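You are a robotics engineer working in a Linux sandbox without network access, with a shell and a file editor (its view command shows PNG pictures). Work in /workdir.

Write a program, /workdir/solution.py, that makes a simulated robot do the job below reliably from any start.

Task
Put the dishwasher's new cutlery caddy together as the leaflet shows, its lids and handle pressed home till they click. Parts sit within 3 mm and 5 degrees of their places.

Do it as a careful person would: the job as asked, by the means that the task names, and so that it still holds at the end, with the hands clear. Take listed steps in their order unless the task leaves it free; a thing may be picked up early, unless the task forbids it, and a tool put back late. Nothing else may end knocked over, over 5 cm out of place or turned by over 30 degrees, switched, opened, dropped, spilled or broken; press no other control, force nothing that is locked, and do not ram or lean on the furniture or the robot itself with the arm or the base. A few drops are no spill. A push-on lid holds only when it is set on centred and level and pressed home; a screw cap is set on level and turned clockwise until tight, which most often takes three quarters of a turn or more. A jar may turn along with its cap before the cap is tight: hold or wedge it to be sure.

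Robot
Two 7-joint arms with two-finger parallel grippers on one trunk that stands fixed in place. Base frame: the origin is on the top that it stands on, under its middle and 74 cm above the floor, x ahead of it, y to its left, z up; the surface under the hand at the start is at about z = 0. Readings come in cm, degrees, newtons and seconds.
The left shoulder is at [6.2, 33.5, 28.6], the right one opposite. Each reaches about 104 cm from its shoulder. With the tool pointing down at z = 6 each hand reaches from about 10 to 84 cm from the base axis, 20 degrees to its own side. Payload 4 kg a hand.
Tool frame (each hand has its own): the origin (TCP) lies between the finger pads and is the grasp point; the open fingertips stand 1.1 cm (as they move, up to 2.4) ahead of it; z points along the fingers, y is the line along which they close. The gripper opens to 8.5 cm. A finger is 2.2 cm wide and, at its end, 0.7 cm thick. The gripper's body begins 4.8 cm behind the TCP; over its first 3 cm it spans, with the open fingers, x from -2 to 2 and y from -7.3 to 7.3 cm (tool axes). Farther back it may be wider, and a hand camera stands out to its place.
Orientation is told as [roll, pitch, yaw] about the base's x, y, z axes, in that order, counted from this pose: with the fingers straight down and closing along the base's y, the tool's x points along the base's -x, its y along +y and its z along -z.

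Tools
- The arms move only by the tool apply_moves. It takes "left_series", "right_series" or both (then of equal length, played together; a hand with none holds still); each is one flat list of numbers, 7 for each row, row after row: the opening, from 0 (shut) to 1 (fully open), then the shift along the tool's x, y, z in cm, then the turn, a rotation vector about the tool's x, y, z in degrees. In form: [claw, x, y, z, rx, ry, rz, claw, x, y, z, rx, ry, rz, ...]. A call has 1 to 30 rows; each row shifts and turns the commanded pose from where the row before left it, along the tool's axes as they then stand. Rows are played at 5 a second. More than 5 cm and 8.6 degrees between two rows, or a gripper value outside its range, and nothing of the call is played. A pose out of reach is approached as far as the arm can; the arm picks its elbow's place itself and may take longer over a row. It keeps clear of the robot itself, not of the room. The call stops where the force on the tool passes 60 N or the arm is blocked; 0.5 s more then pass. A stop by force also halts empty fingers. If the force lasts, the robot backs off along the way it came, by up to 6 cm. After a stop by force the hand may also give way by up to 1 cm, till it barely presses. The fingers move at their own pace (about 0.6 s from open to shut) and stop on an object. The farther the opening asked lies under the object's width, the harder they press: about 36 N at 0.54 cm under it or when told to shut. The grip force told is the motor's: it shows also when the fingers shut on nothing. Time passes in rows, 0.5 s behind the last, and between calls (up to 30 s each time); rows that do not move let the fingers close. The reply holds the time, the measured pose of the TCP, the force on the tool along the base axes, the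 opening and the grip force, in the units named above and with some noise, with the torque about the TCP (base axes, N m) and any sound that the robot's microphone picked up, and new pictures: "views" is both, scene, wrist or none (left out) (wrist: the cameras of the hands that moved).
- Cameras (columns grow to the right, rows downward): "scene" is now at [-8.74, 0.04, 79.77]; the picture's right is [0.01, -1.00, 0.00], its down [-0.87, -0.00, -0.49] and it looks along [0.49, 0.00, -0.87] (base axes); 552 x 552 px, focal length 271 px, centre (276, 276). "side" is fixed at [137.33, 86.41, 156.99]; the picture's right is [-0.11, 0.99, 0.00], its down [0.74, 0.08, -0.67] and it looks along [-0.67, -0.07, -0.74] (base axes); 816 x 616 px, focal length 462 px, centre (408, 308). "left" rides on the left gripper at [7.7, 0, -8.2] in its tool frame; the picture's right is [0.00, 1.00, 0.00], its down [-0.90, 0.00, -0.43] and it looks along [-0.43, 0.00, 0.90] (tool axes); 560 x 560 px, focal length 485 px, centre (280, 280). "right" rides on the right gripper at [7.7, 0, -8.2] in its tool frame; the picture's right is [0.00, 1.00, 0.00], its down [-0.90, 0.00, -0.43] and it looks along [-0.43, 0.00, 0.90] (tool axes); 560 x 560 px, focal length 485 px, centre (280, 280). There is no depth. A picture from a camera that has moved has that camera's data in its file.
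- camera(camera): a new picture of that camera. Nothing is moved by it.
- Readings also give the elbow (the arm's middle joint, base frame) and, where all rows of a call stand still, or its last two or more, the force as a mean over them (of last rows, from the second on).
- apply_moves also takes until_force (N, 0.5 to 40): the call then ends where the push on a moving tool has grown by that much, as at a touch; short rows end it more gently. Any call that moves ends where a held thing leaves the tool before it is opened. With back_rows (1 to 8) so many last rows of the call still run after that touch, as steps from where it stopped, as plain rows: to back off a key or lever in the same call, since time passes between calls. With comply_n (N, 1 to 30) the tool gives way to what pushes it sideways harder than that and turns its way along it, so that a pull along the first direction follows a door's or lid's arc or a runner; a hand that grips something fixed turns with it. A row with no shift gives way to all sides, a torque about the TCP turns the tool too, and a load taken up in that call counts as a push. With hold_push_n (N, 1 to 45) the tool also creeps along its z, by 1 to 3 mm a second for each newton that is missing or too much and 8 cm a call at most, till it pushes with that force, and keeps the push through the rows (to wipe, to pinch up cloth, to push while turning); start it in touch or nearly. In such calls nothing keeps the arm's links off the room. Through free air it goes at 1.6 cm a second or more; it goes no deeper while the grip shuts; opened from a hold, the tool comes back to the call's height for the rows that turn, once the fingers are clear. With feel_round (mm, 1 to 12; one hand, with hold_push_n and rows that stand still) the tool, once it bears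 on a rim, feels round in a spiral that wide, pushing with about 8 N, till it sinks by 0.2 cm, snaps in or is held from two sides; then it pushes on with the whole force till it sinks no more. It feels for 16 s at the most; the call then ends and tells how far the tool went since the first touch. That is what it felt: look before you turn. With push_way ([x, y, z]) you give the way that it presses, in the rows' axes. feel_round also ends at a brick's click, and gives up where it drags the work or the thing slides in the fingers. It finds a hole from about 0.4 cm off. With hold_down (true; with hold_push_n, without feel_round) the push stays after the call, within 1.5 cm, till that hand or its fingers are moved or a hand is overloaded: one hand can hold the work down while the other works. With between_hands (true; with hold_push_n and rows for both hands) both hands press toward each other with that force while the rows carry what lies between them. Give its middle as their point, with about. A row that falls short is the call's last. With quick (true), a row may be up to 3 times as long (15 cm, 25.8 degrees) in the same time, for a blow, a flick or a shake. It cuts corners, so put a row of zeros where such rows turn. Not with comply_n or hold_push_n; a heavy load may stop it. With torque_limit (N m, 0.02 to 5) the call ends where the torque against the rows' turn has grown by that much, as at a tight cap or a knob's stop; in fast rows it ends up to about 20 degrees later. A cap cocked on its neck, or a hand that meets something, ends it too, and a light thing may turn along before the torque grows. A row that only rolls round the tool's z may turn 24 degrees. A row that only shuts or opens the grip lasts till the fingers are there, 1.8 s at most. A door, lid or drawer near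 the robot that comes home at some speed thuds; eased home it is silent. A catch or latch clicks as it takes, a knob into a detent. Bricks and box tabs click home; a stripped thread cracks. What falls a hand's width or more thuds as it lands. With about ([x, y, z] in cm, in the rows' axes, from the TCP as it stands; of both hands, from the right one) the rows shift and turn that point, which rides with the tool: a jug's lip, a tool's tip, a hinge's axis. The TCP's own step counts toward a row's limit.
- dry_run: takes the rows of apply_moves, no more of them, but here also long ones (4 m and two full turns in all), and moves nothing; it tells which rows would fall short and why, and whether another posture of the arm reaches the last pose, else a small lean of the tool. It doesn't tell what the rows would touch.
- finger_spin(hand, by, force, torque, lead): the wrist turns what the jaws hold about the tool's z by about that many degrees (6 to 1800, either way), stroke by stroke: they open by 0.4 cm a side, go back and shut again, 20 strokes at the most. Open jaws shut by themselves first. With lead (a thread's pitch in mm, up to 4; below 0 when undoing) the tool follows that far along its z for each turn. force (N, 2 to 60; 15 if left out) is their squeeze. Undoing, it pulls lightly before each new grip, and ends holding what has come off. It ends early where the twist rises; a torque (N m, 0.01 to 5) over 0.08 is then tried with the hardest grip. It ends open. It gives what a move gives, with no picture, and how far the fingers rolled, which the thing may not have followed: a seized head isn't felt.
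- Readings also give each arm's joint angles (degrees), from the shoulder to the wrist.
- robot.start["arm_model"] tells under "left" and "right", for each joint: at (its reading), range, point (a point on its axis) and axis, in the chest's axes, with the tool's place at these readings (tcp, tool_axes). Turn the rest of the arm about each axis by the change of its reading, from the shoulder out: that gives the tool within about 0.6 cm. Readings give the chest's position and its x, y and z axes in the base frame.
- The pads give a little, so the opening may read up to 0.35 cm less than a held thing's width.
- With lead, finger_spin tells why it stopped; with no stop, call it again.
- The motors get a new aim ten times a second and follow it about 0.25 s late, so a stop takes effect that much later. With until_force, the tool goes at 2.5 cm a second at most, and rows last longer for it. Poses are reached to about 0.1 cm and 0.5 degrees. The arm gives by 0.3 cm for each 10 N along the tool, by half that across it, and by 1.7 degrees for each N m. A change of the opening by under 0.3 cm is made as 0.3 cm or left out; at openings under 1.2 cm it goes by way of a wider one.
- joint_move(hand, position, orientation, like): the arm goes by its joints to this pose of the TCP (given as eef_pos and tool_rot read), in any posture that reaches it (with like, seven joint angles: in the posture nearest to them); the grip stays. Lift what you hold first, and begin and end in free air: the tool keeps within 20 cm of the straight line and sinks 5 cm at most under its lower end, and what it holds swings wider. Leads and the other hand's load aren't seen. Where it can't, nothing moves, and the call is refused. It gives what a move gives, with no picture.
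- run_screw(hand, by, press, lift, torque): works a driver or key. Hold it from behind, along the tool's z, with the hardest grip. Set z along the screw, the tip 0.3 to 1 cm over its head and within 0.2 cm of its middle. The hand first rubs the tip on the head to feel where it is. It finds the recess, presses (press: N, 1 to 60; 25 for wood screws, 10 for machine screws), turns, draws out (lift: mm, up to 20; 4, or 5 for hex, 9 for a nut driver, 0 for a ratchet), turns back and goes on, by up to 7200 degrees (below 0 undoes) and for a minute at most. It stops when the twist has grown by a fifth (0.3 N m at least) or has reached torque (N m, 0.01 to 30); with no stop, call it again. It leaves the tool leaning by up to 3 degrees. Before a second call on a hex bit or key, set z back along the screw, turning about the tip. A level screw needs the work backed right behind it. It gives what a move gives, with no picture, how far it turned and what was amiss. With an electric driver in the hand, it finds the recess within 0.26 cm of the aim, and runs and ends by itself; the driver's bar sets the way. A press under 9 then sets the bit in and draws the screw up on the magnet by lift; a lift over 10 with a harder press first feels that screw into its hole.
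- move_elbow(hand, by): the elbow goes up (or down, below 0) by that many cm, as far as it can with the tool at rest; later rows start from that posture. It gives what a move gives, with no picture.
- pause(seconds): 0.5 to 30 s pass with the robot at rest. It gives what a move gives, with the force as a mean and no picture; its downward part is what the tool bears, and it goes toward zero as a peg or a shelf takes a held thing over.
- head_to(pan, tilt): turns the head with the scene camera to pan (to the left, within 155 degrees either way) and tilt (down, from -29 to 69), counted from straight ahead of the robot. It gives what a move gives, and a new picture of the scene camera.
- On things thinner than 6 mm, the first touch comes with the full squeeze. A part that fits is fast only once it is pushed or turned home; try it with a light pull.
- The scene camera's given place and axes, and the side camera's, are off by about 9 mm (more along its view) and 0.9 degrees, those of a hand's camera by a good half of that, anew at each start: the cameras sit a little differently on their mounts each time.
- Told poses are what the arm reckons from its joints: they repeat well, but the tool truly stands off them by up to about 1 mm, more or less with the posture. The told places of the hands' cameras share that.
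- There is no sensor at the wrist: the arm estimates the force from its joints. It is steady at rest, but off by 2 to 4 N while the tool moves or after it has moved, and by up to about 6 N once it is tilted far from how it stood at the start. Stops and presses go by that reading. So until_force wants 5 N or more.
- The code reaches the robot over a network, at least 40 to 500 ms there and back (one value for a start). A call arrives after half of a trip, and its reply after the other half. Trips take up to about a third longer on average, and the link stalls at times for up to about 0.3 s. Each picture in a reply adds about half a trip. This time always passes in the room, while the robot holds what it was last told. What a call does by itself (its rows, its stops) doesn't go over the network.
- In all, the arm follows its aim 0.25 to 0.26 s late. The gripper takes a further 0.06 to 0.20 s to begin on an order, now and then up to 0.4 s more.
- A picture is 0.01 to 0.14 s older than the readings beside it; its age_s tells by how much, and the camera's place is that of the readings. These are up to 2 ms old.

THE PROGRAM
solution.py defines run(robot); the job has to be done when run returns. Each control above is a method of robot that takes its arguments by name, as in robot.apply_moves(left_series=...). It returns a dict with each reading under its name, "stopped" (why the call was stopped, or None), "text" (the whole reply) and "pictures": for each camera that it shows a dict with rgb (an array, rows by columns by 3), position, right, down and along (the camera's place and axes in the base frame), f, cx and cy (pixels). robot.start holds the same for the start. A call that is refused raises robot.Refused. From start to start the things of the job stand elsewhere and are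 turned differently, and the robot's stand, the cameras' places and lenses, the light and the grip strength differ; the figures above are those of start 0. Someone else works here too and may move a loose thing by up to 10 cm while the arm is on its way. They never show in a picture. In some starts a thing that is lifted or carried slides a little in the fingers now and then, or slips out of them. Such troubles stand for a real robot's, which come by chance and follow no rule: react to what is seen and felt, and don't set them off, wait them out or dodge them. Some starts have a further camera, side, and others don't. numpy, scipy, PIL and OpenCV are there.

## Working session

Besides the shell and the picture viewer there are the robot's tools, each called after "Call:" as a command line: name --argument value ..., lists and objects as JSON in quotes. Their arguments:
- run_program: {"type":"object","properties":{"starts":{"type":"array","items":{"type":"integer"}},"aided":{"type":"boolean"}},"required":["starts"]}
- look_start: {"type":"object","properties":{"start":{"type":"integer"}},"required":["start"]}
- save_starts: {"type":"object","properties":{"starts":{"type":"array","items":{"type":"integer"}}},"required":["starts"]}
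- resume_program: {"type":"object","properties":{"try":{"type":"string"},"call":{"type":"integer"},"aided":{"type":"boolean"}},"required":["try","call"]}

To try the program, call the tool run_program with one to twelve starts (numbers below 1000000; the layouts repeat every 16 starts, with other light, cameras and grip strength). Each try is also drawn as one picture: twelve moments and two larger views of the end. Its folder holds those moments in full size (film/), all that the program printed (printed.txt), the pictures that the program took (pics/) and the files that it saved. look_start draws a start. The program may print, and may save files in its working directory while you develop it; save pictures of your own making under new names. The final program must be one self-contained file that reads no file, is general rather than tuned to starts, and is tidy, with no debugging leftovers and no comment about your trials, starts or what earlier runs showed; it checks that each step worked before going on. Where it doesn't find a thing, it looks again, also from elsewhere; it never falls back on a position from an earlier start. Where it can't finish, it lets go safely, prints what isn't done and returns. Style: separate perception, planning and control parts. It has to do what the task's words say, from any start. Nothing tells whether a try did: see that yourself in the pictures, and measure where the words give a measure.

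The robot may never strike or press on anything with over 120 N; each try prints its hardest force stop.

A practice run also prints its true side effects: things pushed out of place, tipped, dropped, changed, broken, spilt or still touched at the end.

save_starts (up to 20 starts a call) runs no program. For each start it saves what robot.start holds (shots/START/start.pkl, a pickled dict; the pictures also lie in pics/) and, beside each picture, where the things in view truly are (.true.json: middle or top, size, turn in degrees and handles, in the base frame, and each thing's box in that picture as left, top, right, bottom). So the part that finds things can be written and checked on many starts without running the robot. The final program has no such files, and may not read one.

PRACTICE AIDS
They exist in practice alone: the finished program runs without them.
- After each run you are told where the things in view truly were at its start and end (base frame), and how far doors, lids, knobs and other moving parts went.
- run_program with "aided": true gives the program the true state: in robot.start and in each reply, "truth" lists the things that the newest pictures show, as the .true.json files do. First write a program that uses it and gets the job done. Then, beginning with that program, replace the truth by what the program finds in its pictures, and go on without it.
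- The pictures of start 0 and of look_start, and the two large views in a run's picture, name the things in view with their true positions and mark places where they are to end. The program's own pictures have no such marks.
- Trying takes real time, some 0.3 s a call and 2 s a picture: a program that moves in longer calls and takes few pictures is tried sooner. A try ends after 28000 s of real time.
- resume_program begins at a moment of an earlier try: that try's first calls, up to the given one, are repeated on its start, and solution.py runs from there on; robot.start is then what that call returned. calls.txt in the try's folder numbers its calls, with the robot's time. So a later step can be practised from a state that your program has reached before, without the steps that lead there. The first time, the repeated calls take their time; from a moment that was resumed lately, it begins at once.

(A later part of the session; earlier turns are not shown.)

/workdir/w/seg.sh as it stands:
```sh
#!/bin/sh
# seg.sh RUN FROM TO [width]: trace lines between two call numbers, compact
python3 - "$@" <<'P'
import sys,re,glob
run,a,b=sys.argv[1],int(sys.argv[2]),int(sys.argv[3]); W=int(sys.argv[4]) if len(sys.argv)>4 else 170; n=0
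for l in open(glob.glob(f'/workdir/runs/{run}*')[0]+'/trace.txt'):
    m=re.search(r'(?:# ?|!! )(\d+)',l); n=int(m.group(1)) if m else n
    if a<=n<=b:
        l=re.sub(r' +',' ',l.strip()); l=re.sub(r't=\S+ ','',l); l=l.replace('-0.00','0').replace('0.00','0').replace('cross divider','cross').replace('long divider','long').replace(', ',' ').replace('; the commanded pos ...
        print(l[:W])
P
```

```bash
cd /workdir && w/seg.sh 037_start50 344 348 190;  w/seg.sh 037_start52 184 187 190; w/seg.sh 037_start55 268 271 190; echo; w/seg.sh 037_start55 309 440 190 | grep -v "^--" | awk 'NR<14 || NR%3==0' | cut -c1-170| head -34; grep "^==" runs/037_start49/trace.txt | awk '{printf "%s ",$(NF-4)}'
```

```text
#344 fit[take] orange lid 0.88/497 d[-0.01 0 0.04 -0.13 0.41 0.03] at[22.68 7.30 1.65]
#344 fit[take] orange lid 0.87/210 d[0 0 0.01 0 0 0] at[22.68 7.30 1.65]
#346 push([0 0 -2.30],8) HIT r [22.59 7.04 4.13] rot[-0.2 -0.4 0.3] F[-0.3 1.2 3.7] o=2.04
#347 opening(2.0) r [22.59 7.04 4.13] rot[-0.2 -0.4 0.3] F[-0.4 1.1 3.2] o=2.04
Trouble: the orange lid cannot be got at that way
-- review # 348
#185 push([0 0 -2.30],8) HIT l [27.85 39.86 4.32] rot[-0.2 -17.9 114.2] F[-1.4 -0.3 3.7] o=1.95
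#186 opening(2.0) l [27.85 39.86 4.32] rot[-0.2 -17.9 114.2] F[-1.6 0.0 3.7] o=1.95
Trouble: the blue lid cannot be got at that way
-- review # 187
#269 push([0 0 -2.30],8) HIT l [21.19 10.24 4.29] rot[0.1 -12.0 57.8] F[1.2 -1.8 2.8] o=2.04
#270 opening(2.0) l [21.19 10.24 4.29] rot[0.1 -12.0 57.8] F[1.2 -1.7 2.8] o=2.04
Trouble: the orange lid cannot be got at that way
-- review # 271

#310 fit[hover] shell 0.92/92 d[0.01 0 0 0 0 0.05] at[36.04 4.90 10.31]
#310 hover r [36.02 4.86 22.68] rot[-0.3 0.2 -90.0] F[0.5 2.3 1.0] o=1.56 | true [36.0 3.0 18.4] yaw -90.0 tilt 0 rel [-1.87 0 4.27]
grip [0.05 0 -0.71 -0.31 0 180] [58.5 27.5 11.2 85.9 -5.9 67.3 43.8] goal [36.04 4.86 17.30]
#312 push([0 0 -1.29],6) free r [36.08 4.76 21.38] rot[-0.3 0.1 -90.0] F[-0.6 2.1 1.3] o=1.56 | true [36.1 2.9 17.1] yaw -90.0 tilt 0 rel [-1.87 0.04 4.28]
#314 centre err[0.02 -0.05] rot[0.3 0.0 0.3] r [36.11 4.81 21.44] rot[-0.3 0.2 -90.0] F[-1.1 2.5 -0.5] o=1.56 | true [36.1 3.0 17.1] yaw -90.0 tilt 0 rel [-1.83 0.01 4.33
#315 push([0 0 -5.21],6) HIT r [36.05 4.82 19.83] rot[-0.2 0.5 -90.0] F[0.2 1.4 -0.1] o=1.56 | true [36.0 3.0 15.5] yaw -90.0 tilt 1 rel [-1.86 -0.03 4.31]
#317 push([0 0 -3.78],6) HIT r [36.07 5.05 19.87] rot[-0.2 0.1 -89.5] F[-0.3 2.3 0.4] o=1.56 | true [36.1 3.3 15.6] yaw -89.0 tilt 1 rel [-1.76 0.03 4.27]
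#319 push([0 0 -3.82],6) HIT r [36.01 4.66 19.77] rot[-0.2 0.4 -89.4] F[-0.5 2.0 0.2] o=1.56 | true [36.0 2.9 15.4] yaw -89.0 tilt 1 rel [-1.79 -0.01 4.36]
#321 push([0 0 -3.72],6) HIT r [36.08 5.24 19.74] rot[0.3 0.4 -89.7] F[-1.4 1.7 1.2] o=1.56 | true [36.1 3.5 15.4] yaw -90.0 tilt 1 rel [-1.77 -0.01 4.33]
#323 push([0 0 -3.69],6) HIT r [36.02 4.48 19.76] rot[0.0 0.2 -89.9] F[-1.6 2.7 0.7] o=1.56 | true [36.0 2.7 15.4] yaw -90.0 tilt 1 rel [-1.80 -0.02 4.35]
#325 push([0 0 -3.71],6) HIT r [36.07 5.47 19.75] rot[0.1 0.1 -89.8] F[-1.9 1.1 0.7] o=1.56 | true [36.1 3.7 15.4] yaw -90.0 tilt 1 rel [-1.78 0.02 4.35]
#327 push([0 0 -3.70],6) HIT r [35.84 4.83 19.82] rot[0.1 -0.2 -89.7] F[-0.7 2.0 1.1] o=1.56 | true [35.8 3.0 15.5] yaw -90.0 tilt 1 rel [-1.81 -0.06 4.33]
#329 push([0 0 -3.77],6) HIT r [36.16 4.78 19.62] rot[-0.4 0.6 -89.6] F[0.0 1.2 1.2] o=1.56 | true [36.1 3.1 15.3] yaw -89.0 tilt 2 rel [-1.72 -0.04 4.30]
#333 push([0 0 -3.73],6) HIT r [35.90 5.02 19.53] rot[0.1 0.6 -89.5] F[0.2 1.8 -0.4] o=1.56 | true [35.9 3.3 15.2] yaw -89.0 tilt 2 rel [-1.77 -0.02 4.31]
#339 push([0 0 -3.42],6) HIT r [36.17 4.63 19.47] rot[-0.4 0.1 -89.6] F[0.7 2.7 -0.8] o=1.56 | true [36.1 3.0 15.1] yaw -89.0 tilt 3 rel [-1.64 -0.05 4.37]
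#345 push([0 0 -3.38],6) HIT r [35.91 4.62 19.47] rot[0.2 0.0 -89.6] F[-1.7 1.4 -0.1] o=1.56 | true [35.9 2.9 15.1] yaw -89.0 tilt 3 rel [-1.72 -0.04 4.37]
#349 push([0 0 -4.00],40) free r [36.20 4.46 12.82] rot[0.2 0.6 -89.7] F[-5.3 -6.2 30.5] o=1.36 | true [36.2 3.3 10.7] yaw -89.0 tilt 22 rel [-1.18 -0.01 2.11]
#355 refine shell 0.59/298 at[36.20 5.29 10.32] h0.8 t0.0
>> #369 locate[study] of 2156 0.86/539 mid[39.68 -19.94 24.35] h-180 t19 | true [39.6 -19.9 24.4] yaw -180.0 tilt 19
>> #386 take left grasp[4.3 0.6 -0.6] z[-0.4 -0.9 0.0] w1.2 d2.6 sk0 at[42 -18 23] dir[0.3 -0.4 -0.9]
#389 centre err[0 0.04] rot[-0.1 0.1 0.1] l [40.83 -16.39 26.41] rot[-30.0 4.3 47.9] F[-0.3 1.5 -0.7] o=3.04
>> #395 taken o=1.4 mid[37.18 -18.94 19.60] h60 t60 | true [37.2 -19.0 19.5] yaw 60.0 tilt 60
>> #417 locate[study] of 1091 0.84/871 mid[21.21 -14.64 22.19] h51 t67 | true [21.2 -14.7 22.1] yaw 51.0 tilt 67
#420 fit[take] handle 0.74/79 d[0 -0.02 -0.01 0 0 0.02] at[24.48 -17.99 24.11]
>> #423 taken o=1.6 mid[21.19 -14.63 22.17] h51 t67 | true [21.3 -14.7 21.9] yaw 51.0 tilt 67
#430 hover r [36.14 6.29 21.70] rot[-0.6 10.4 -89.7] F[0.8 1.5 1.9] o=1.56 | true [36.1 6.5 17.3] yaw 91.0 tilt 1 rel [-0.59 0.01 4.37]
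#433 centre err[-0.01 0.03] rot[0.7 -1.1 0.1] r [36.22 6.39 21.33] rot[-0.7 10.4 -89.2] F[0.4 1.0 0.8] o=1.56 | true [36.2 6.6 17.0] yaw 91.0 tilt 1 rel [-0.57 0.04 4.30]
#435 push([0 0 -4.00],25) HIT r [36.09 6.21 17.29] rot[-0.4 10.8 -89.2] F[-1.4 -0.8 2.8] o=1.56 | true [36.1 6.5 12.9] yaw 91.0 tilt 0 rel [-0.54 0.04 4.37]
#440 refine shell 0.72/284 at[36.14 6.47 10.28] h1.1 t0.0
50 71 92 114 136 210 230 254 329 353 373 == 
```

```bash
cd /workdir && w/seg.sh 037_start55 301 309 200 | tail -n +4; grep -h "hover.*" runs/03[467]*/trace.txt | grep "o=1\.[56]" | sed 's/.*rel//' | tr '\n' ' '; w/seg.sh 037_start53 191 215 190 | head -12;  w/seg.sh 037_start53 299 330 190 | grep -v centre | head -14; echo; w/seg.sh 037_start49 136 152 190 | grep -v "opening\|refine\|fit.take"
```

```text
-- work # 301
#303 refine handle 0.61/184 at[45.06 -18.97 11.00] h-89.9 t0.7
#303 take right grasp[-0.0 -0.0 -0.5] z[0.0 0.0 -1.0] w1.6 d2.9 sk0.0 FINAL at[45 -19 10] dir[-0.0 -0.0 -1.0]
#304 fit[take] handle 0.63/292 d[0.15 -0.09 -0.09 2.01 0.10 -0.03] at[44.97 -19.13 10.92]
#304 fit[take] handle 0.88/108 d[0 -0.01 -0.01 0 0 0] at[44.97 -19.13 10.91]
#306 push([0 0 -3.90],8) free r [44.93 -19.17 10.20] rot[-0.3 0.2 -90.0] F[-0.9 0.7 1.2] o=3.96
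#306 centre err[-0.05 -0.04] rot[0.3 0.2 0.1] r [44.93 -19.17 10.20] rot[-0.3 0.2 -90.0] F[-0.9 0.7 1.2] o=3.96
#307 opening(0.0) r [44.92 -19.17 10.21] rot[-0.3 0.2 -90.1] F[-0.8 0.9 1.4] o=1.56
#308 lift(4.0) r [44.91 -19.21 14.20] rot[-0.3 0.2 -90.0] F[-0.6 0.7 -1.2] o=1.56 | true [44.9 -21.1 9.9] yaw -90.0 tilt 0 rel [-1.90 0.01 4.29]
 [-0.17 0.02 4.36]  [-0.07 0.01 4.60]  [-0.02 0.04 4.39]  [-0.02 -0.02 4.59]  [0.02 -0.13 4.39]  [0.09 0.00 4.30]  [-0.08 0.06 4.56]  [-0.11 -0.01 4.45]  [0.09 0.02 4.62]  [-0.03 0.06 4.48]  [-0.04 -0.04 4.31]  [0.00 0.02 4.34]  [-0.07 -0.05 4.67]  [0.01 0.10 4.46]  [0.12 0.03 4.17]  [0.09 0.00 4.60]  [-0.09 0.04 4.24]  [-0.09 0.04 4.36]  [-0.14 0.04 4.39]  [-0.09 0.04 4.53]  [-0.02 0.04 4.46]  [0.00 0.02 4.33]  [-1.87 0.00 4.27]  [-0.59 0.01 4.37] #191 refine blue lid 0.99/226 at[35.29 31.19 1.58] h-5.5 t0.2
#191 refine blue lid 0.69/202 at[38.62 46.86 2.38] h2.0 t11.0
>> hunted # 191 upright mid[35.29 31.19 1.93] h-5 t0 | true [35.3 31.3 2.0] yaw -95.0 tilt 0
-- work # 191
#193 refine blue lid 0.97/229 at[35.26 31.26 1.61] h-5.5 t0.1
#193 take left grasp[0.2 0.0 2.7] z[-0.1 -0.0 -1.0] w0.5 d1.3 sk0.0 FINAL at[35 31 4] dir[-0.1 0.0 -1.0]
#194 fit[take] blue lid 0.93/425 d[0.02 0.01 0.03 0.06 -0.19 0.01] at[35.27 31.27 1.64]
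#194 fit[take] blue lid 0.94/196 d[0 0 0.01 0 0 0] at[35.27 31.27 1.65]
#196 push([0 0 -2.30],8) free l [35.46 31.03 4.21] rot[0.2 -5.9 174.7] F[0.9 -0.1 1.7] o=2.01
#197 centre err[-0.05 0] rot[-0.2 -0.1 -0.2] l [35.41 31.26 4.23] rot[0.2 -5.9 174.7] F[0.8 -0.4 -0.3] o=2.01
#198 opening(0.0) l [35.41 31.26 4.25] rot[0.2 -5.8 174.7] F[0.7 0.1 0.1] o=0.48
#199 lift(4.0) l [35.49 31.25 8.26] rot[0.2 -5.8 174.7] F[2.0 0.0 0.2] o=0.48 | true [35.3 31.3 6.0] yaw -95.0 tilt 0 rel [0.04 -0.04 2.27]
#299 push([0 0 -1.86],6) HIT l [39.24 7.76 14.19] rot[-0.2 -6.2 -180.0] F[1.6 0.3 0.8] o=0.48 | true [39.1 7.8 11.5] yaw -90.0 tilt 0 rel [0.15 -0.03 2.69]
#301 push([0 0 -1.87],6) HIT l [39.19 8.37 14.17] rot[0.2 -5.7 179.9] F[1.3 0.1 0.9] o=0.48 | true [39.1 8.4 11.4] yaw -90.0 tilt 0 rel [0.19 -0.04 2.77]
Trouble: the blue lid does not go in
-- review # 301
#302 lift(11.8) l [39.22 8.32 25.96] rot[0.2 -5.6 179.9] F[2.2 0.0 -0.1] o=0.48 | true [39.1 8.3 23.2] yaw -90.0 tilt 0 rel [0.15 0.01 2.76]
#307 refine shell 0.97/399 at[35.96 5.03 10.31] h0.2 t0.0
>> #317 locate[study] of 250 0.67/250 mid[41.21 29.93 24.36] h-0 t5 | true [41.2 30.0 24.3] yaw -90.0 tilt 6
>> grip checked grasp[0.1 0.0 3.0] z[-0.1 -0.0 -1.0] w0.5 d1.3 sk0.0 FINAL
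-- work # 317
#322 held blue lid 0.90/77 d[-0.03 -0.02 0.02 -0.06 -0.49 0.03]
#322 fit[hover] shell 0.94/135 d[0.01 0 0.01 0 0 -0.03] at[35.97 5.02 10.32]
#322 hover l [38.92 7.99 17.09] rot[-0.3 -5.7 -179.9] F[1.2 0.7 -0.9] o=0.48 | true [38.8 8.0 14.4] yaw -90.0 tilt 0 rel [0.15 0 2.69]
grip [0.19 0.02 3.02 -0.06 6.03 -0.03] [27.4 26.7 -10.6 99.7 1.8 58.8 -38.1] goal [38.99 8.00 13.64]
#324 push([0 0 -2.64],6) free l [39.01 7.96 14.47] rot[-0.2 -6.2 -179.9] F[-0.1 0.8 -0.7] o=0.48 | true [38.9 8.0 11.8] yaw -90.0 tilt 0 rel [0.18 -0.03 2.67]

#136 fit[seated] cross 0.79/118 d[0.05 0.03 -0.03 0.02 -0.05 0.01] at[36.13 -5.64 10.30]
== blue lid [2.90 -2.95 0.30] # 136 t 311.3 real 413
-- work # 136
#141 take left grasp[0.2 0.0 2.7] z[-0.1 -0.0 -1.0] w0.5 d1.3 sk0.0 FINAL at[37 26 4] dir[-0.1 0.0 -1.0]
#144 push([0 0 -2.30],8) free l [37.07 25.71 4.38] rot[-0.4 -5.8 172.5] F[1.2 0.6 -1.7] o=1.99
#144 centre err[0.03 -0.04] rot[0.3 -0.2 -0.1] l [37.07 25.71 4.38] rot[-0.4 -5.8 172.5] F[1.2 0.6 -1.7] o=1.99
#146 lift(4.0) l [37.09 25.75 8.42] rot[-0.4 -5.2 172.5] F[1.5 0.4 -2.2] o=0.48 | true [36.7 25.8 6.0] yaw -98.0 tilt 0 rel [-0.17 0.02 2.45]
#148 held blue lid 0.91/65 d[0.02 -0.01 -0.01 -0.07 0.25 0.02]
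#148 fit[hover] shell 0.71/132 d[0.07 0.04 -0.01 -0.01 0 -0.11] at[36.12 0.27 10.37]
#148 hover l [39.24 -2.77 16.83] rot[-0.3 -5.6 -179.7] F[0.6 -1.6 -0.9] o=0.48 | true [38.9 -2.7 14.4] yaw -90.0 tilt 0 rel [-0.10 -0.06 2.45]
grip [0.02 0.01 2.70 -0.07 5.39 -0.01] [50.8 34.4 10.1 85.8 -10.2 64.9 -37.7] goal [39.26 -2.66 13.36]
#150 push([0 0 -2.66],6) free l [39.26 -2.75 14.15] rot[-0.2 -5.1 -179.7] F[1.9 -0.8 -0.9] o=0.48 | true [38.9 -2.7 11.7] yaw -90.0 tilt 0 rel [-0.14 -0.04 2.47]
#151 centre err[0.01 0.03] rot[0.1 0.4 -0.2] l [39.25 -2.64 14.15] rot[-0.2 -5.0 -179.7] F[1.6 -0.5 -0.6] o=0.48 | true [38.9 -2.6 11.7] yaw -90.0 tilt 0 rel [-0.13 -0.03 2.47]
#152 push([0 0 -1.44],6) HIT l [39.28 -2.67 13.87] rot[-0.3 -5.1 -179.7] F[0.5 1.0 1.0] o=0.48 | true [38.9 -2.6 11.4] yaw -90.0 tilt 1 rel [-0.16 -0.06 2.49]
```

```bash
cd /workdir; wc -l src/*; cat build.sh; ls w
```

```text
   165 src/a_geometry.py
   270 src/b_models.py
   388 src/c_perception.py
   147 src/d_grasps.py
   362 src/e_planning.py
   245 src/f_control.py
   189 src/g_scout.py
   371 src/h_job.py
  2137 total
#!/bin/sh
# build.sh final | dev | exp FILE
cd /workdir
case $1 in
 final) cat src/*.py > solution.py;;
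 dev) cat src/*.py w/z_dev.py w/z_trace.py > solution.py;;
 exp) cat src/*.py w/z_dev.py $2 > solution.py;;
esac
python3 -m py_compile solution.py && wc -l solution.py
a.png
all.py
b.png
b1.png
cases.py
crop.py
dev.py
e1.py
ev.py
fit0.py
l1.py
lib0.py
lib1.py
logm.py
m1.py
m2.py
m3.py
mkx.sh
mont.py
mounts1.pkl
pv.py
rect.py
rs.py
rs.sh
seg.sh
src_ctx3
src_ctx4
src_ctx5
src_ctx6
src_ctx7
st.py
stereo.py
stress.sh
sub.py
sum.py
t1.py
t10.py
t11.py
t12.py
t13.py
t14.py
t15.py
t16.py
t2.py
t3.py
t4.py
t5.py
t6.py
t7.py
t8.pkl
t8.py
t9.py
tr.sh
x_a.py
x_b.py
x_c.py
x_r.py
x_tmp.py
z_dev.py
z_stress.py
z_trace.py
```

```bash
cd /workdir; cat src/h_job.py
```

```text
# ----------------------------------------------------------------------------------------------
# Taking parts up
# ----------------------------------------------------------------------------------------------

class Picker:
    """Takes a part up, however it lies, and gets it into a grasp with which it can be set in."""

    def __init__(self, scout):
        self.scout, self.arms, self.bench = scout, scout.arms, scout.bench
        self.failures = []      # tool poses at which a grasp came to nothing

    def fetch(self, shape, seat):
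        """Takes up a part of one kind: one that is in the way on the caddy, or else the nearest that stands."""
        parts = sorted((part for part in self.bench.loose if part.shape is shape),
                       key=lambda part: (not part.upright, distance(part.pose, seat)))
        for part in list(filter(self.bench.on_caddy, parts)) or parts:
            options = grasp_options(self.arms.hands, self.bench, part, seat, self.failures)
            for hand, grasp in itertools.islice(options, 10):
                self.arms.use(hand)
                with contextlib.suppress(Unreachable):
                    return (self.pick if part.upright and grasp.final else self.catch)(hand, part, grasp)
        raise Unreachable(f"no {shape.name} is in reach")

    def pick(self, hand, part, grasp):
        shape, look, tool = part.shape, LOOKS[part.shape], part.stance() @ grasp.pose
        overs = [aimed_at(frame(turn=(0, 0, turn)) @ tool, part.pose[:3, 3], look.range_) for turn in look.turns]
        hand.claw = 8.5
        view = self.arms.travel(hand, [min(overs, key=lambda pose: strain(hand.shoulder, pose))], look=True,
                                onward=[shifted(tool, z=z) for z in (5, 0, 12)])
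        sighting = refine(shape, view, part.pose, self.bench.boxes(without=part))
        if sighting.support < look.support - DOUBT or angle_between(turned_like(sighting.pose, part.pose), part.pose) > 20:
            raise Astray(part, "is not where it was")
        part.pose = turned_like(sighting.pose, part.pose)
        self.take(hand, part, grasp, [view])
        hand.lift(4)
        return hand

    def catch(self, hand, part, grasp):
        """Takes up a part that has fallen or that stands in a tight spot."""
        hand.claw = grasp.opening
        if not self.arms.way(hand, part.pose @ grasp.approach[-1], [part.pose @ grasp.entry]):
            raise Unreachable(f"the {part.shape.name} cannot be reached that way")
        part.upright = False
        views = self.size_up(hand, part, grasp)
        if not views:
            raise Trouble(f"the {part.shape.name} lies otherwise than it seemed")
        self.take(hand, part, grasp, views)
        way = way_out(hand.pose, hand_boxes(hand.opening) + part.moved(inverse(hand.pose)).boxes(), self.bench.obstacles())
        if hand.push(5 * way, force=20):
            self.failures.append(part.pose @ grasp.entry)
            hand.release()
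            hand.back_off(8)
            raise Astray(part, "is caught on something")
        return hand

    def size_up(self, hand, part, grasp):
        """Measures a part from aside and, if the grasp still suits, brings the hand in line and returns some views."""
        expected = part.pose
        views = self.scout.study(hand, part, (part.pose @ grasp.approach[3] @ CAMERA_IN_TOOL)[:3, 3])
        giver = self.arms.holder()
        if giver:
            giver.hold(part.shape, inverse(giver.pose) @ part.pose, giver.grasp)
        unchanged = distance(part.pose, expected) < 0.6 and angle_between(part.pose, expected) < 8
        if not (leaves_room(giver.grasp, grasp, margin=0.4) if giver else unchanged):
            return None
        hand.claw = grasp.opening
        self.arms.travel(hand, [part.pose @ grasp.approach[-1]], onward=[part.pose @ grasp.entry])
        return views[:2]

    def take(self, hand, part, grasp, earlier):
        """Measures a part again from close by, puts the fingers round it and shuts them."""
        shape, screens = part.shape, self.scout.screens(hand, part)
        model, spread = (shape, shape.spread) if part.upright else (FALLEN[shape].model, (0.5, 0.5, 0.5, 3, 3, 3))
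        way = -UP if part.upright else (part.pose @ grasp.entry)[:3, 2]

        def short_of(gap):
            return shifted(part.stance() @ grasp.entry, *(-gap * way))

        hand.claw = grasp.opening
        start = max(grasp.depth + 2.5, (short_of(0) - hand.aim)[:3, 3] @ way - 8)
        view = hand.move([short_of(start), short_of(grasp.depth + 2.5)], look=True)
        part.pose = fit_pose(model, [*earlier, view], part.pose, spread, screens, reach=4 if part.upright else 8).pose
        try:
            if fit_pose(model, [view], part.pose, [0.03] * 6, screens, reach=3).support < 0.4:
                raise Astray(part, "has moved")
            hand.move([short_of(grasp.depth + 1)])
            self.close_on(hand, part, grasp, short_of(0), way)
        except Astray:
            self.failures.append(short_of(0))
            hand.set_opening(grasp.opening)
            hand.move([short_of(11)], step=1.5)
            raise
        self.bench.forget(part)
        grip = jaws_aligned(inverse(hand.pose) @ part.stance()) if grasp.final else inverse(grasp.pose)
        hand.hold(shape, grip, grasp)

    def close_on(self, hand, part, grasp, tool, way):
        """The last stretch. Round a flat thing the fingers feel for what it lies on."""
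        if not grasp.final:
            hand.centre(shifted(tool, *(-(grasp.depth + 1) * way)), (0, 0, FINGER_REACH))
        if hand.push((grasp.depth + 1 + 0.4 * grasp.flat) * way, force=6 if grasp.flat else 8):
            if grasp.final or (tool - hand.pose)[:3, 3] @ way > 0.15 + 0.35 * grasp.depth:
                raise Astray(part, "cannot be got at that way")
            hand.back_off(0.05)
        if part.upright:
            hand.centre(tool, (0, 0, FINGER_REACH))
        if grasp.final:
            hand.set_opening(0)
        else:
            hand.shut_in_place(grasp.width)
        leeway = 0.2 + 0.05 * grasp.width
        if not -leeway < hand.opening - grasp.width < (grasp.opening if grasp.skew else leeway + 0.2 * (not part.upright)):
            raise Astray(part, "is not in the fingers")

    def hand_over(self, giver, seat):
        """Passes the held part to the other hand, and returns that one."""
        taker = self.arms.other(giver)
        for _ in range(6):
            self.arms.use(giver)
            for tool, grasp in itertools.islice(handovers(giver, taker, self.bench, seat, self.failures), 1):
                try:
                    self.arms.travel(giver, [tool])
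                    part = giver.load.moved(giver.pose)
                    views = self.size_up(taker, part, grasp)
                except (Unreachable, Astray):
                    if not giver.load:
                        raise
                    self.failures.append(tool @ giver.load.pose @ grasp.entry)
                    continue
                if views:
                    self.take(taker, part, grasp, views)
                    giver.release()
                    giver.back_off(14)
                    return taker
        raise Unreachable(f"the {giver.load.shape.name} cannot be passed to the other hand")

    def check_grip(self, hand):
        """Has the other hand measure how the part sits in the fingers."""
        self.arms.use(self.arms.other(hand))
        part = hand.load.moved(hand.pose)
        self.scout.study(self.arms.other(hand), part, hand.pose[:3, 3] + 30 * UP)
        held = inverse(part.pose) @ hand.pose
        for grasp in sorted(FINAL_GRASPS[part.shape], key=lambda grasp: distance(held, grasp.pose)):
            if distance(held, grasp.pose) < 0.3 + grasp.depth / 2 and angle_between(held, grasp.pose) < 10:
                return hand.hold(part.shape, jaws_aligned(inverse(held)), grasp)
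        hand.hold(part.shape, inverse(held), replace(hand.grasp, final=False))

    def put_down(self, hand):
        """Lays the held part on free table."""
        self.arms.use(hand)
        self.arms.travel(hand, resting_places(hand, self.bench))
        hand.lower(5)
        part = hand.load.moved(hand.pose)
        hand.relax()
        hand.release()
        self.bench.note(replace(part, upright=sets_down(part.shape, hand.grasp)))
        hand.lift(15)

    def ready(self, shape, seat):
        """Gets a part of one kind into a grasp with which it can be set in, and returns the hand."""
        hand = self.arms.holder() or self.fetch(shape, seat)
        for _ in range(4):
            if hand.grasp.final:
                return hand
            if sets_down(shape, hand.grasp):
                self.put_down(hand)
                hand = self.fetch(shape, seat)
            else:
                hand = self.hand_over(hand, seat)
        raise Trouble(f"the {shape.name} is still held awkwardly")


# ----------------------------------------------------------------------------------------------
# Setting parts in
# ----------------------------------------------------------------------------------------------

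class Fitter:
    """Brings a held part into its seat by sight and touch."""

    def __init__(self, scout):
        self.scout, self.arms, self.bench = scout, scout.arms, scout.bench

    def hover(self, hand, seat):
        """Carries the held part over its seat and measures both there. Returns the tool's pose for the seat."""
        shape = hand.load.shape
        target, _ = placing(hand.shoulder, self.bench.shell.pose @ seat, hand.load.pose)
        way_round = inverse(self.bench.shell.pose) @ target
        over = shifted(target, z=shape.height - seat[2, 3] + 3.0)
        self.arms.use(hand)
        view = self.arms.travel(hand, [over @ hand.grasp.pose], look=True)
        if shape in LIDS:
            sighting = held_lid(shape, view, hand.pose @ hand.load.pose, closing_axis(hand.load.pose), hand.opening)
            if sighting.support > 0.45:
                hand.hold(shape, inverse(hand.pose) @ sighting.pose, hand.grasp)
        held = [box.grown(0.15) for box in hand.load.moved(hand.pose).boxes()]
        shell = fit_pose(self.scout.caddy_shape(), [view], self.bench.shell.pose, (0.1, 0.1, 0.05, 0.05, 0.05, 0.3),
                         held, reach=6)
        if shell.support < 0.5:
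            raise Trouble("the caddy has moved")
        self.bench.note_shell(shell.pose)
        return self.bench.shell.pose @ way_round @ hand.grasp.pose

    def come_down(self, hand, goal, gap):
        """Brings the held part's foot to a small gap over the rim, straight above its seat."""
        foot = place(hand.load.pose, (0, 0, -hand.load.shape.height))
        hand.move([at_height(goal, hand.aim[2, 3])], step=1.0, rest=False)
        if not hand.lower(place(hand.pose, foot)[2] - self.bench.shell.pose[2, 3] - gap):
            hand.centre(goal, foot)

    def feel_in(self, hand, floor, past, pattern, step=0.5):
        """Lowers the tool toward one height, tapping round for the way in until it gets past another."""
        middle, axes = hand.aim, level(hand.aim @ hand.load.pose)[:3, :2]
        for offset in pattern:
            if offset.any():
                over = shifted(hand.aim, z=0.25)
                hand.move([over, over, at_height(shifted(middle, *axes @ offset), over[2, 3])])
            hand.lower(hand.aim[2, 3] - floor, step=step)
            if hand.pose[2, 3] < past:
                return
        raise Trouble(f"the {hand.load.shape.name} does not go in")

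    def set_in(self, hand, seat):
        """Sets the held part in, presses it home and lets go."""
        shape, clicks = hand.load.shape, hand.clicks
        goal = self.hover(hand, seat)
        home = goal[2, 3]
        self.come_down(hand, goal, 0.3 if shape in LIDS else 1.6)
        if shape in SLOTS:
            floor = home - 0.4 if shape is LONG_DIVIDER else home + hand.grasp.depth + 0.4
            self.feel_in(hand, floor, home + DIVIDER_HEIGHT - 1.5, tap_pattern(0.13, 3, 1))
            if hand.pose[2, 3] > floor + 0.5:
                self.feel_in(hand, floor, floor + (2 if shape is LONG_DIVIDER else 0.5), tap_pattern(0.07, 2, 2))
        else:
            if shape is HANDLE:
                self.feel_in(hand, home - 1, home + 2.05, tap_pattern(0.17, 3, 1), step=0.3)
            else:
                self.feel_in(hand, home - 0.6, home + 0.33, tap_pattern(0.11, 3, 3), step=0.2)
            self.press_home(hand, clicks)
        hand.relax()
        hand.release()
        hand.lift(5)

    def press_home(self, hand, clicks):
        for force in (25, 40):
            if hand.clicks == clicks:
                hand.lower(4, force, step=0.15)
        if hand.clicks == clicks:
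            hand.bear_down(45)
        if hand.clicks == clicks:
            raise Trouble(f"the {hand.load.shape.name} did not click")

    def tamp(self, hand, shape, seat):
        """Pushes a divider down with the fingertips, and tells whether they then feel it level with the rim."""
        rim = self.bench.shell.pose[2, 3]
        hand.set_opening(0)
        for force in (6, 12, 20):
            hand.lower(hand.aim[2, 3] - rim, force)
            over_rim = corners_of([box.moved(hand.pose) for box in finger_boxes(0)])[:, 2].min() - rim
            if over_rim < 0.35:
                break
        hand.lift(6)
        return -0.8 < over_rim < 0.35


# ----------------------------------------------------------------------------------------------
# The job
# ----------------------------------------------------------------------------------------------

class Assembly:
    ATTEMPTS = 12

    def __init__(self, robot):
        self.arms = Arms(robot)
        self.bench = self.arms.bench
        self.scout = Scout(self.arms)
        self.picker, self.fitter = Picker(self.scout), Fitter(self.scout)
        self.troubles = (Trouble, robot.Refused)
        self.astray = None      # the part that has to be found again
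        self.home = False       # whether the step's part was heard or felt to go home

    def prepare(self):
        self.scout.find_shell(ROUGH_SHELL, ROUGH_RISES)
        for hand in self.arms.hands:
            self.scout.calibrate(hand)
        self.scout.survey()

    def work(self, shape, seat):
        """Fetches the step's part, unless it is in hand, sets it in and checks it."""
        if not (self.arms.holder() or any(part.shape is shape for part in self.bench.loose)):
            self.scout.hunt(Part(shape, self.bench.shell.pose @ seat))
        hand = self.picker.ready(shape, self.bench.shell.pose @ seat)
        self.fitter.set_in(hand, seat)
        self.home = shape not in SLOTS or self.fitter.tamp(hand, shape, seat)
        self.astray = Part(shape, self.bench.shell.pose @ seat, upright=False)
        if not (self.home and self.scout.seated(self.scout.view_caddy(hand), shape, seat)):
            raise Astray(self.astray, "does not seem to sit in its place")

    def review(self, shape, seat):
        """Takes the hands clear and finds out how things stand. Tells whether the step is done after all."""
        self.clear()
        holder = self.arms.holder()
        hand = self.scout.hand_for(self.arms.out[0].shoulder if self.arms.out else (0, 0))
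        view = self.scout.view_caddy(hand)
        if holder:
            if holder.grasp.final:
                self.picker.check_grip(holder)
            return False
        if not self.astray:
            return False
        self.bench.forget(self.astray)
        expected = self.bench.shell.pose @ seat
        if self.scout.seated(view, shape, seat):
            part = Part(shape, expected, upright=False)
            self.bench.note(part)
        else:
            part = self.scout.hunt(self.astray)
        self.astray = None
        if distance(part.pose, expected) > 0.4 or angle_between(turned_like(part.pose, expected), expected) > 5:
            return False
        if shape in SLOTS:
            self.arms.use(hand)
            tips = [shifted(expected @ grasp.pose, z=grasp.depth + 3) for grasp in FINAL_GRASPS[shape]]
            self.arms.travel(hand, sorted(tips[:2], key=lambda tool: strain(hand.shoulder, tool)))
            self.home = self.fitter.tamp(hand, shape, seat)
        if self.home:
            self.bench.forget(part)
        return self.home

    def clear(self):
        for hand in self.arms.out:
            hand.lift(max(0.0, 26 - hand.pose[2, 3]))
            self.arms.untwist(hand, 60 if hand.load else 35)

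    def persist(self, first, again):
        """Does something, and after each trouble takes it up again."""
        for attempt in range(self.ATTEMPTS):
            try:
                return again() if attempt else first()
            except self.troubles as trouble:
                print("Trouble:", trouble)
                if isinstance(trouble, Astray):
                    self.astray = trouble.part
        raise Trouble("it did not work after several attempts")

    def step(self, shape, seat):
        self.astray, self.home, self.picker.failures = None, False, []
        self.persist(lambda: self.work(shape, seat), lambda: self.review(shape, seat) or self.work(shape, seat))
        self.bench.fitted.append(Part(shape, seat))

    def finish(self):
        """Puts down what is still in hand and parks both arms."""
        self.clear()
        if self.arms.holder():
            self.picker.put_down(self.arms.holder())
        self.arms.use(None)

    def run(self):
        try:
            self.persist(self.prepare, lambda: self.clear() or self.prepare())
            for shape, seat in STEPS:
                self.step(shape, seat)
        except Trouble:
            print("Not fitted:", ", ".join(shape.name for shape, _ in STEPS[len(self.bench.fitted):]))
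        with contextlib.suppress(Trouble):
            self.persist(self.finish, self.finish)


def run(robot):
    Assembly(robot).run()
```

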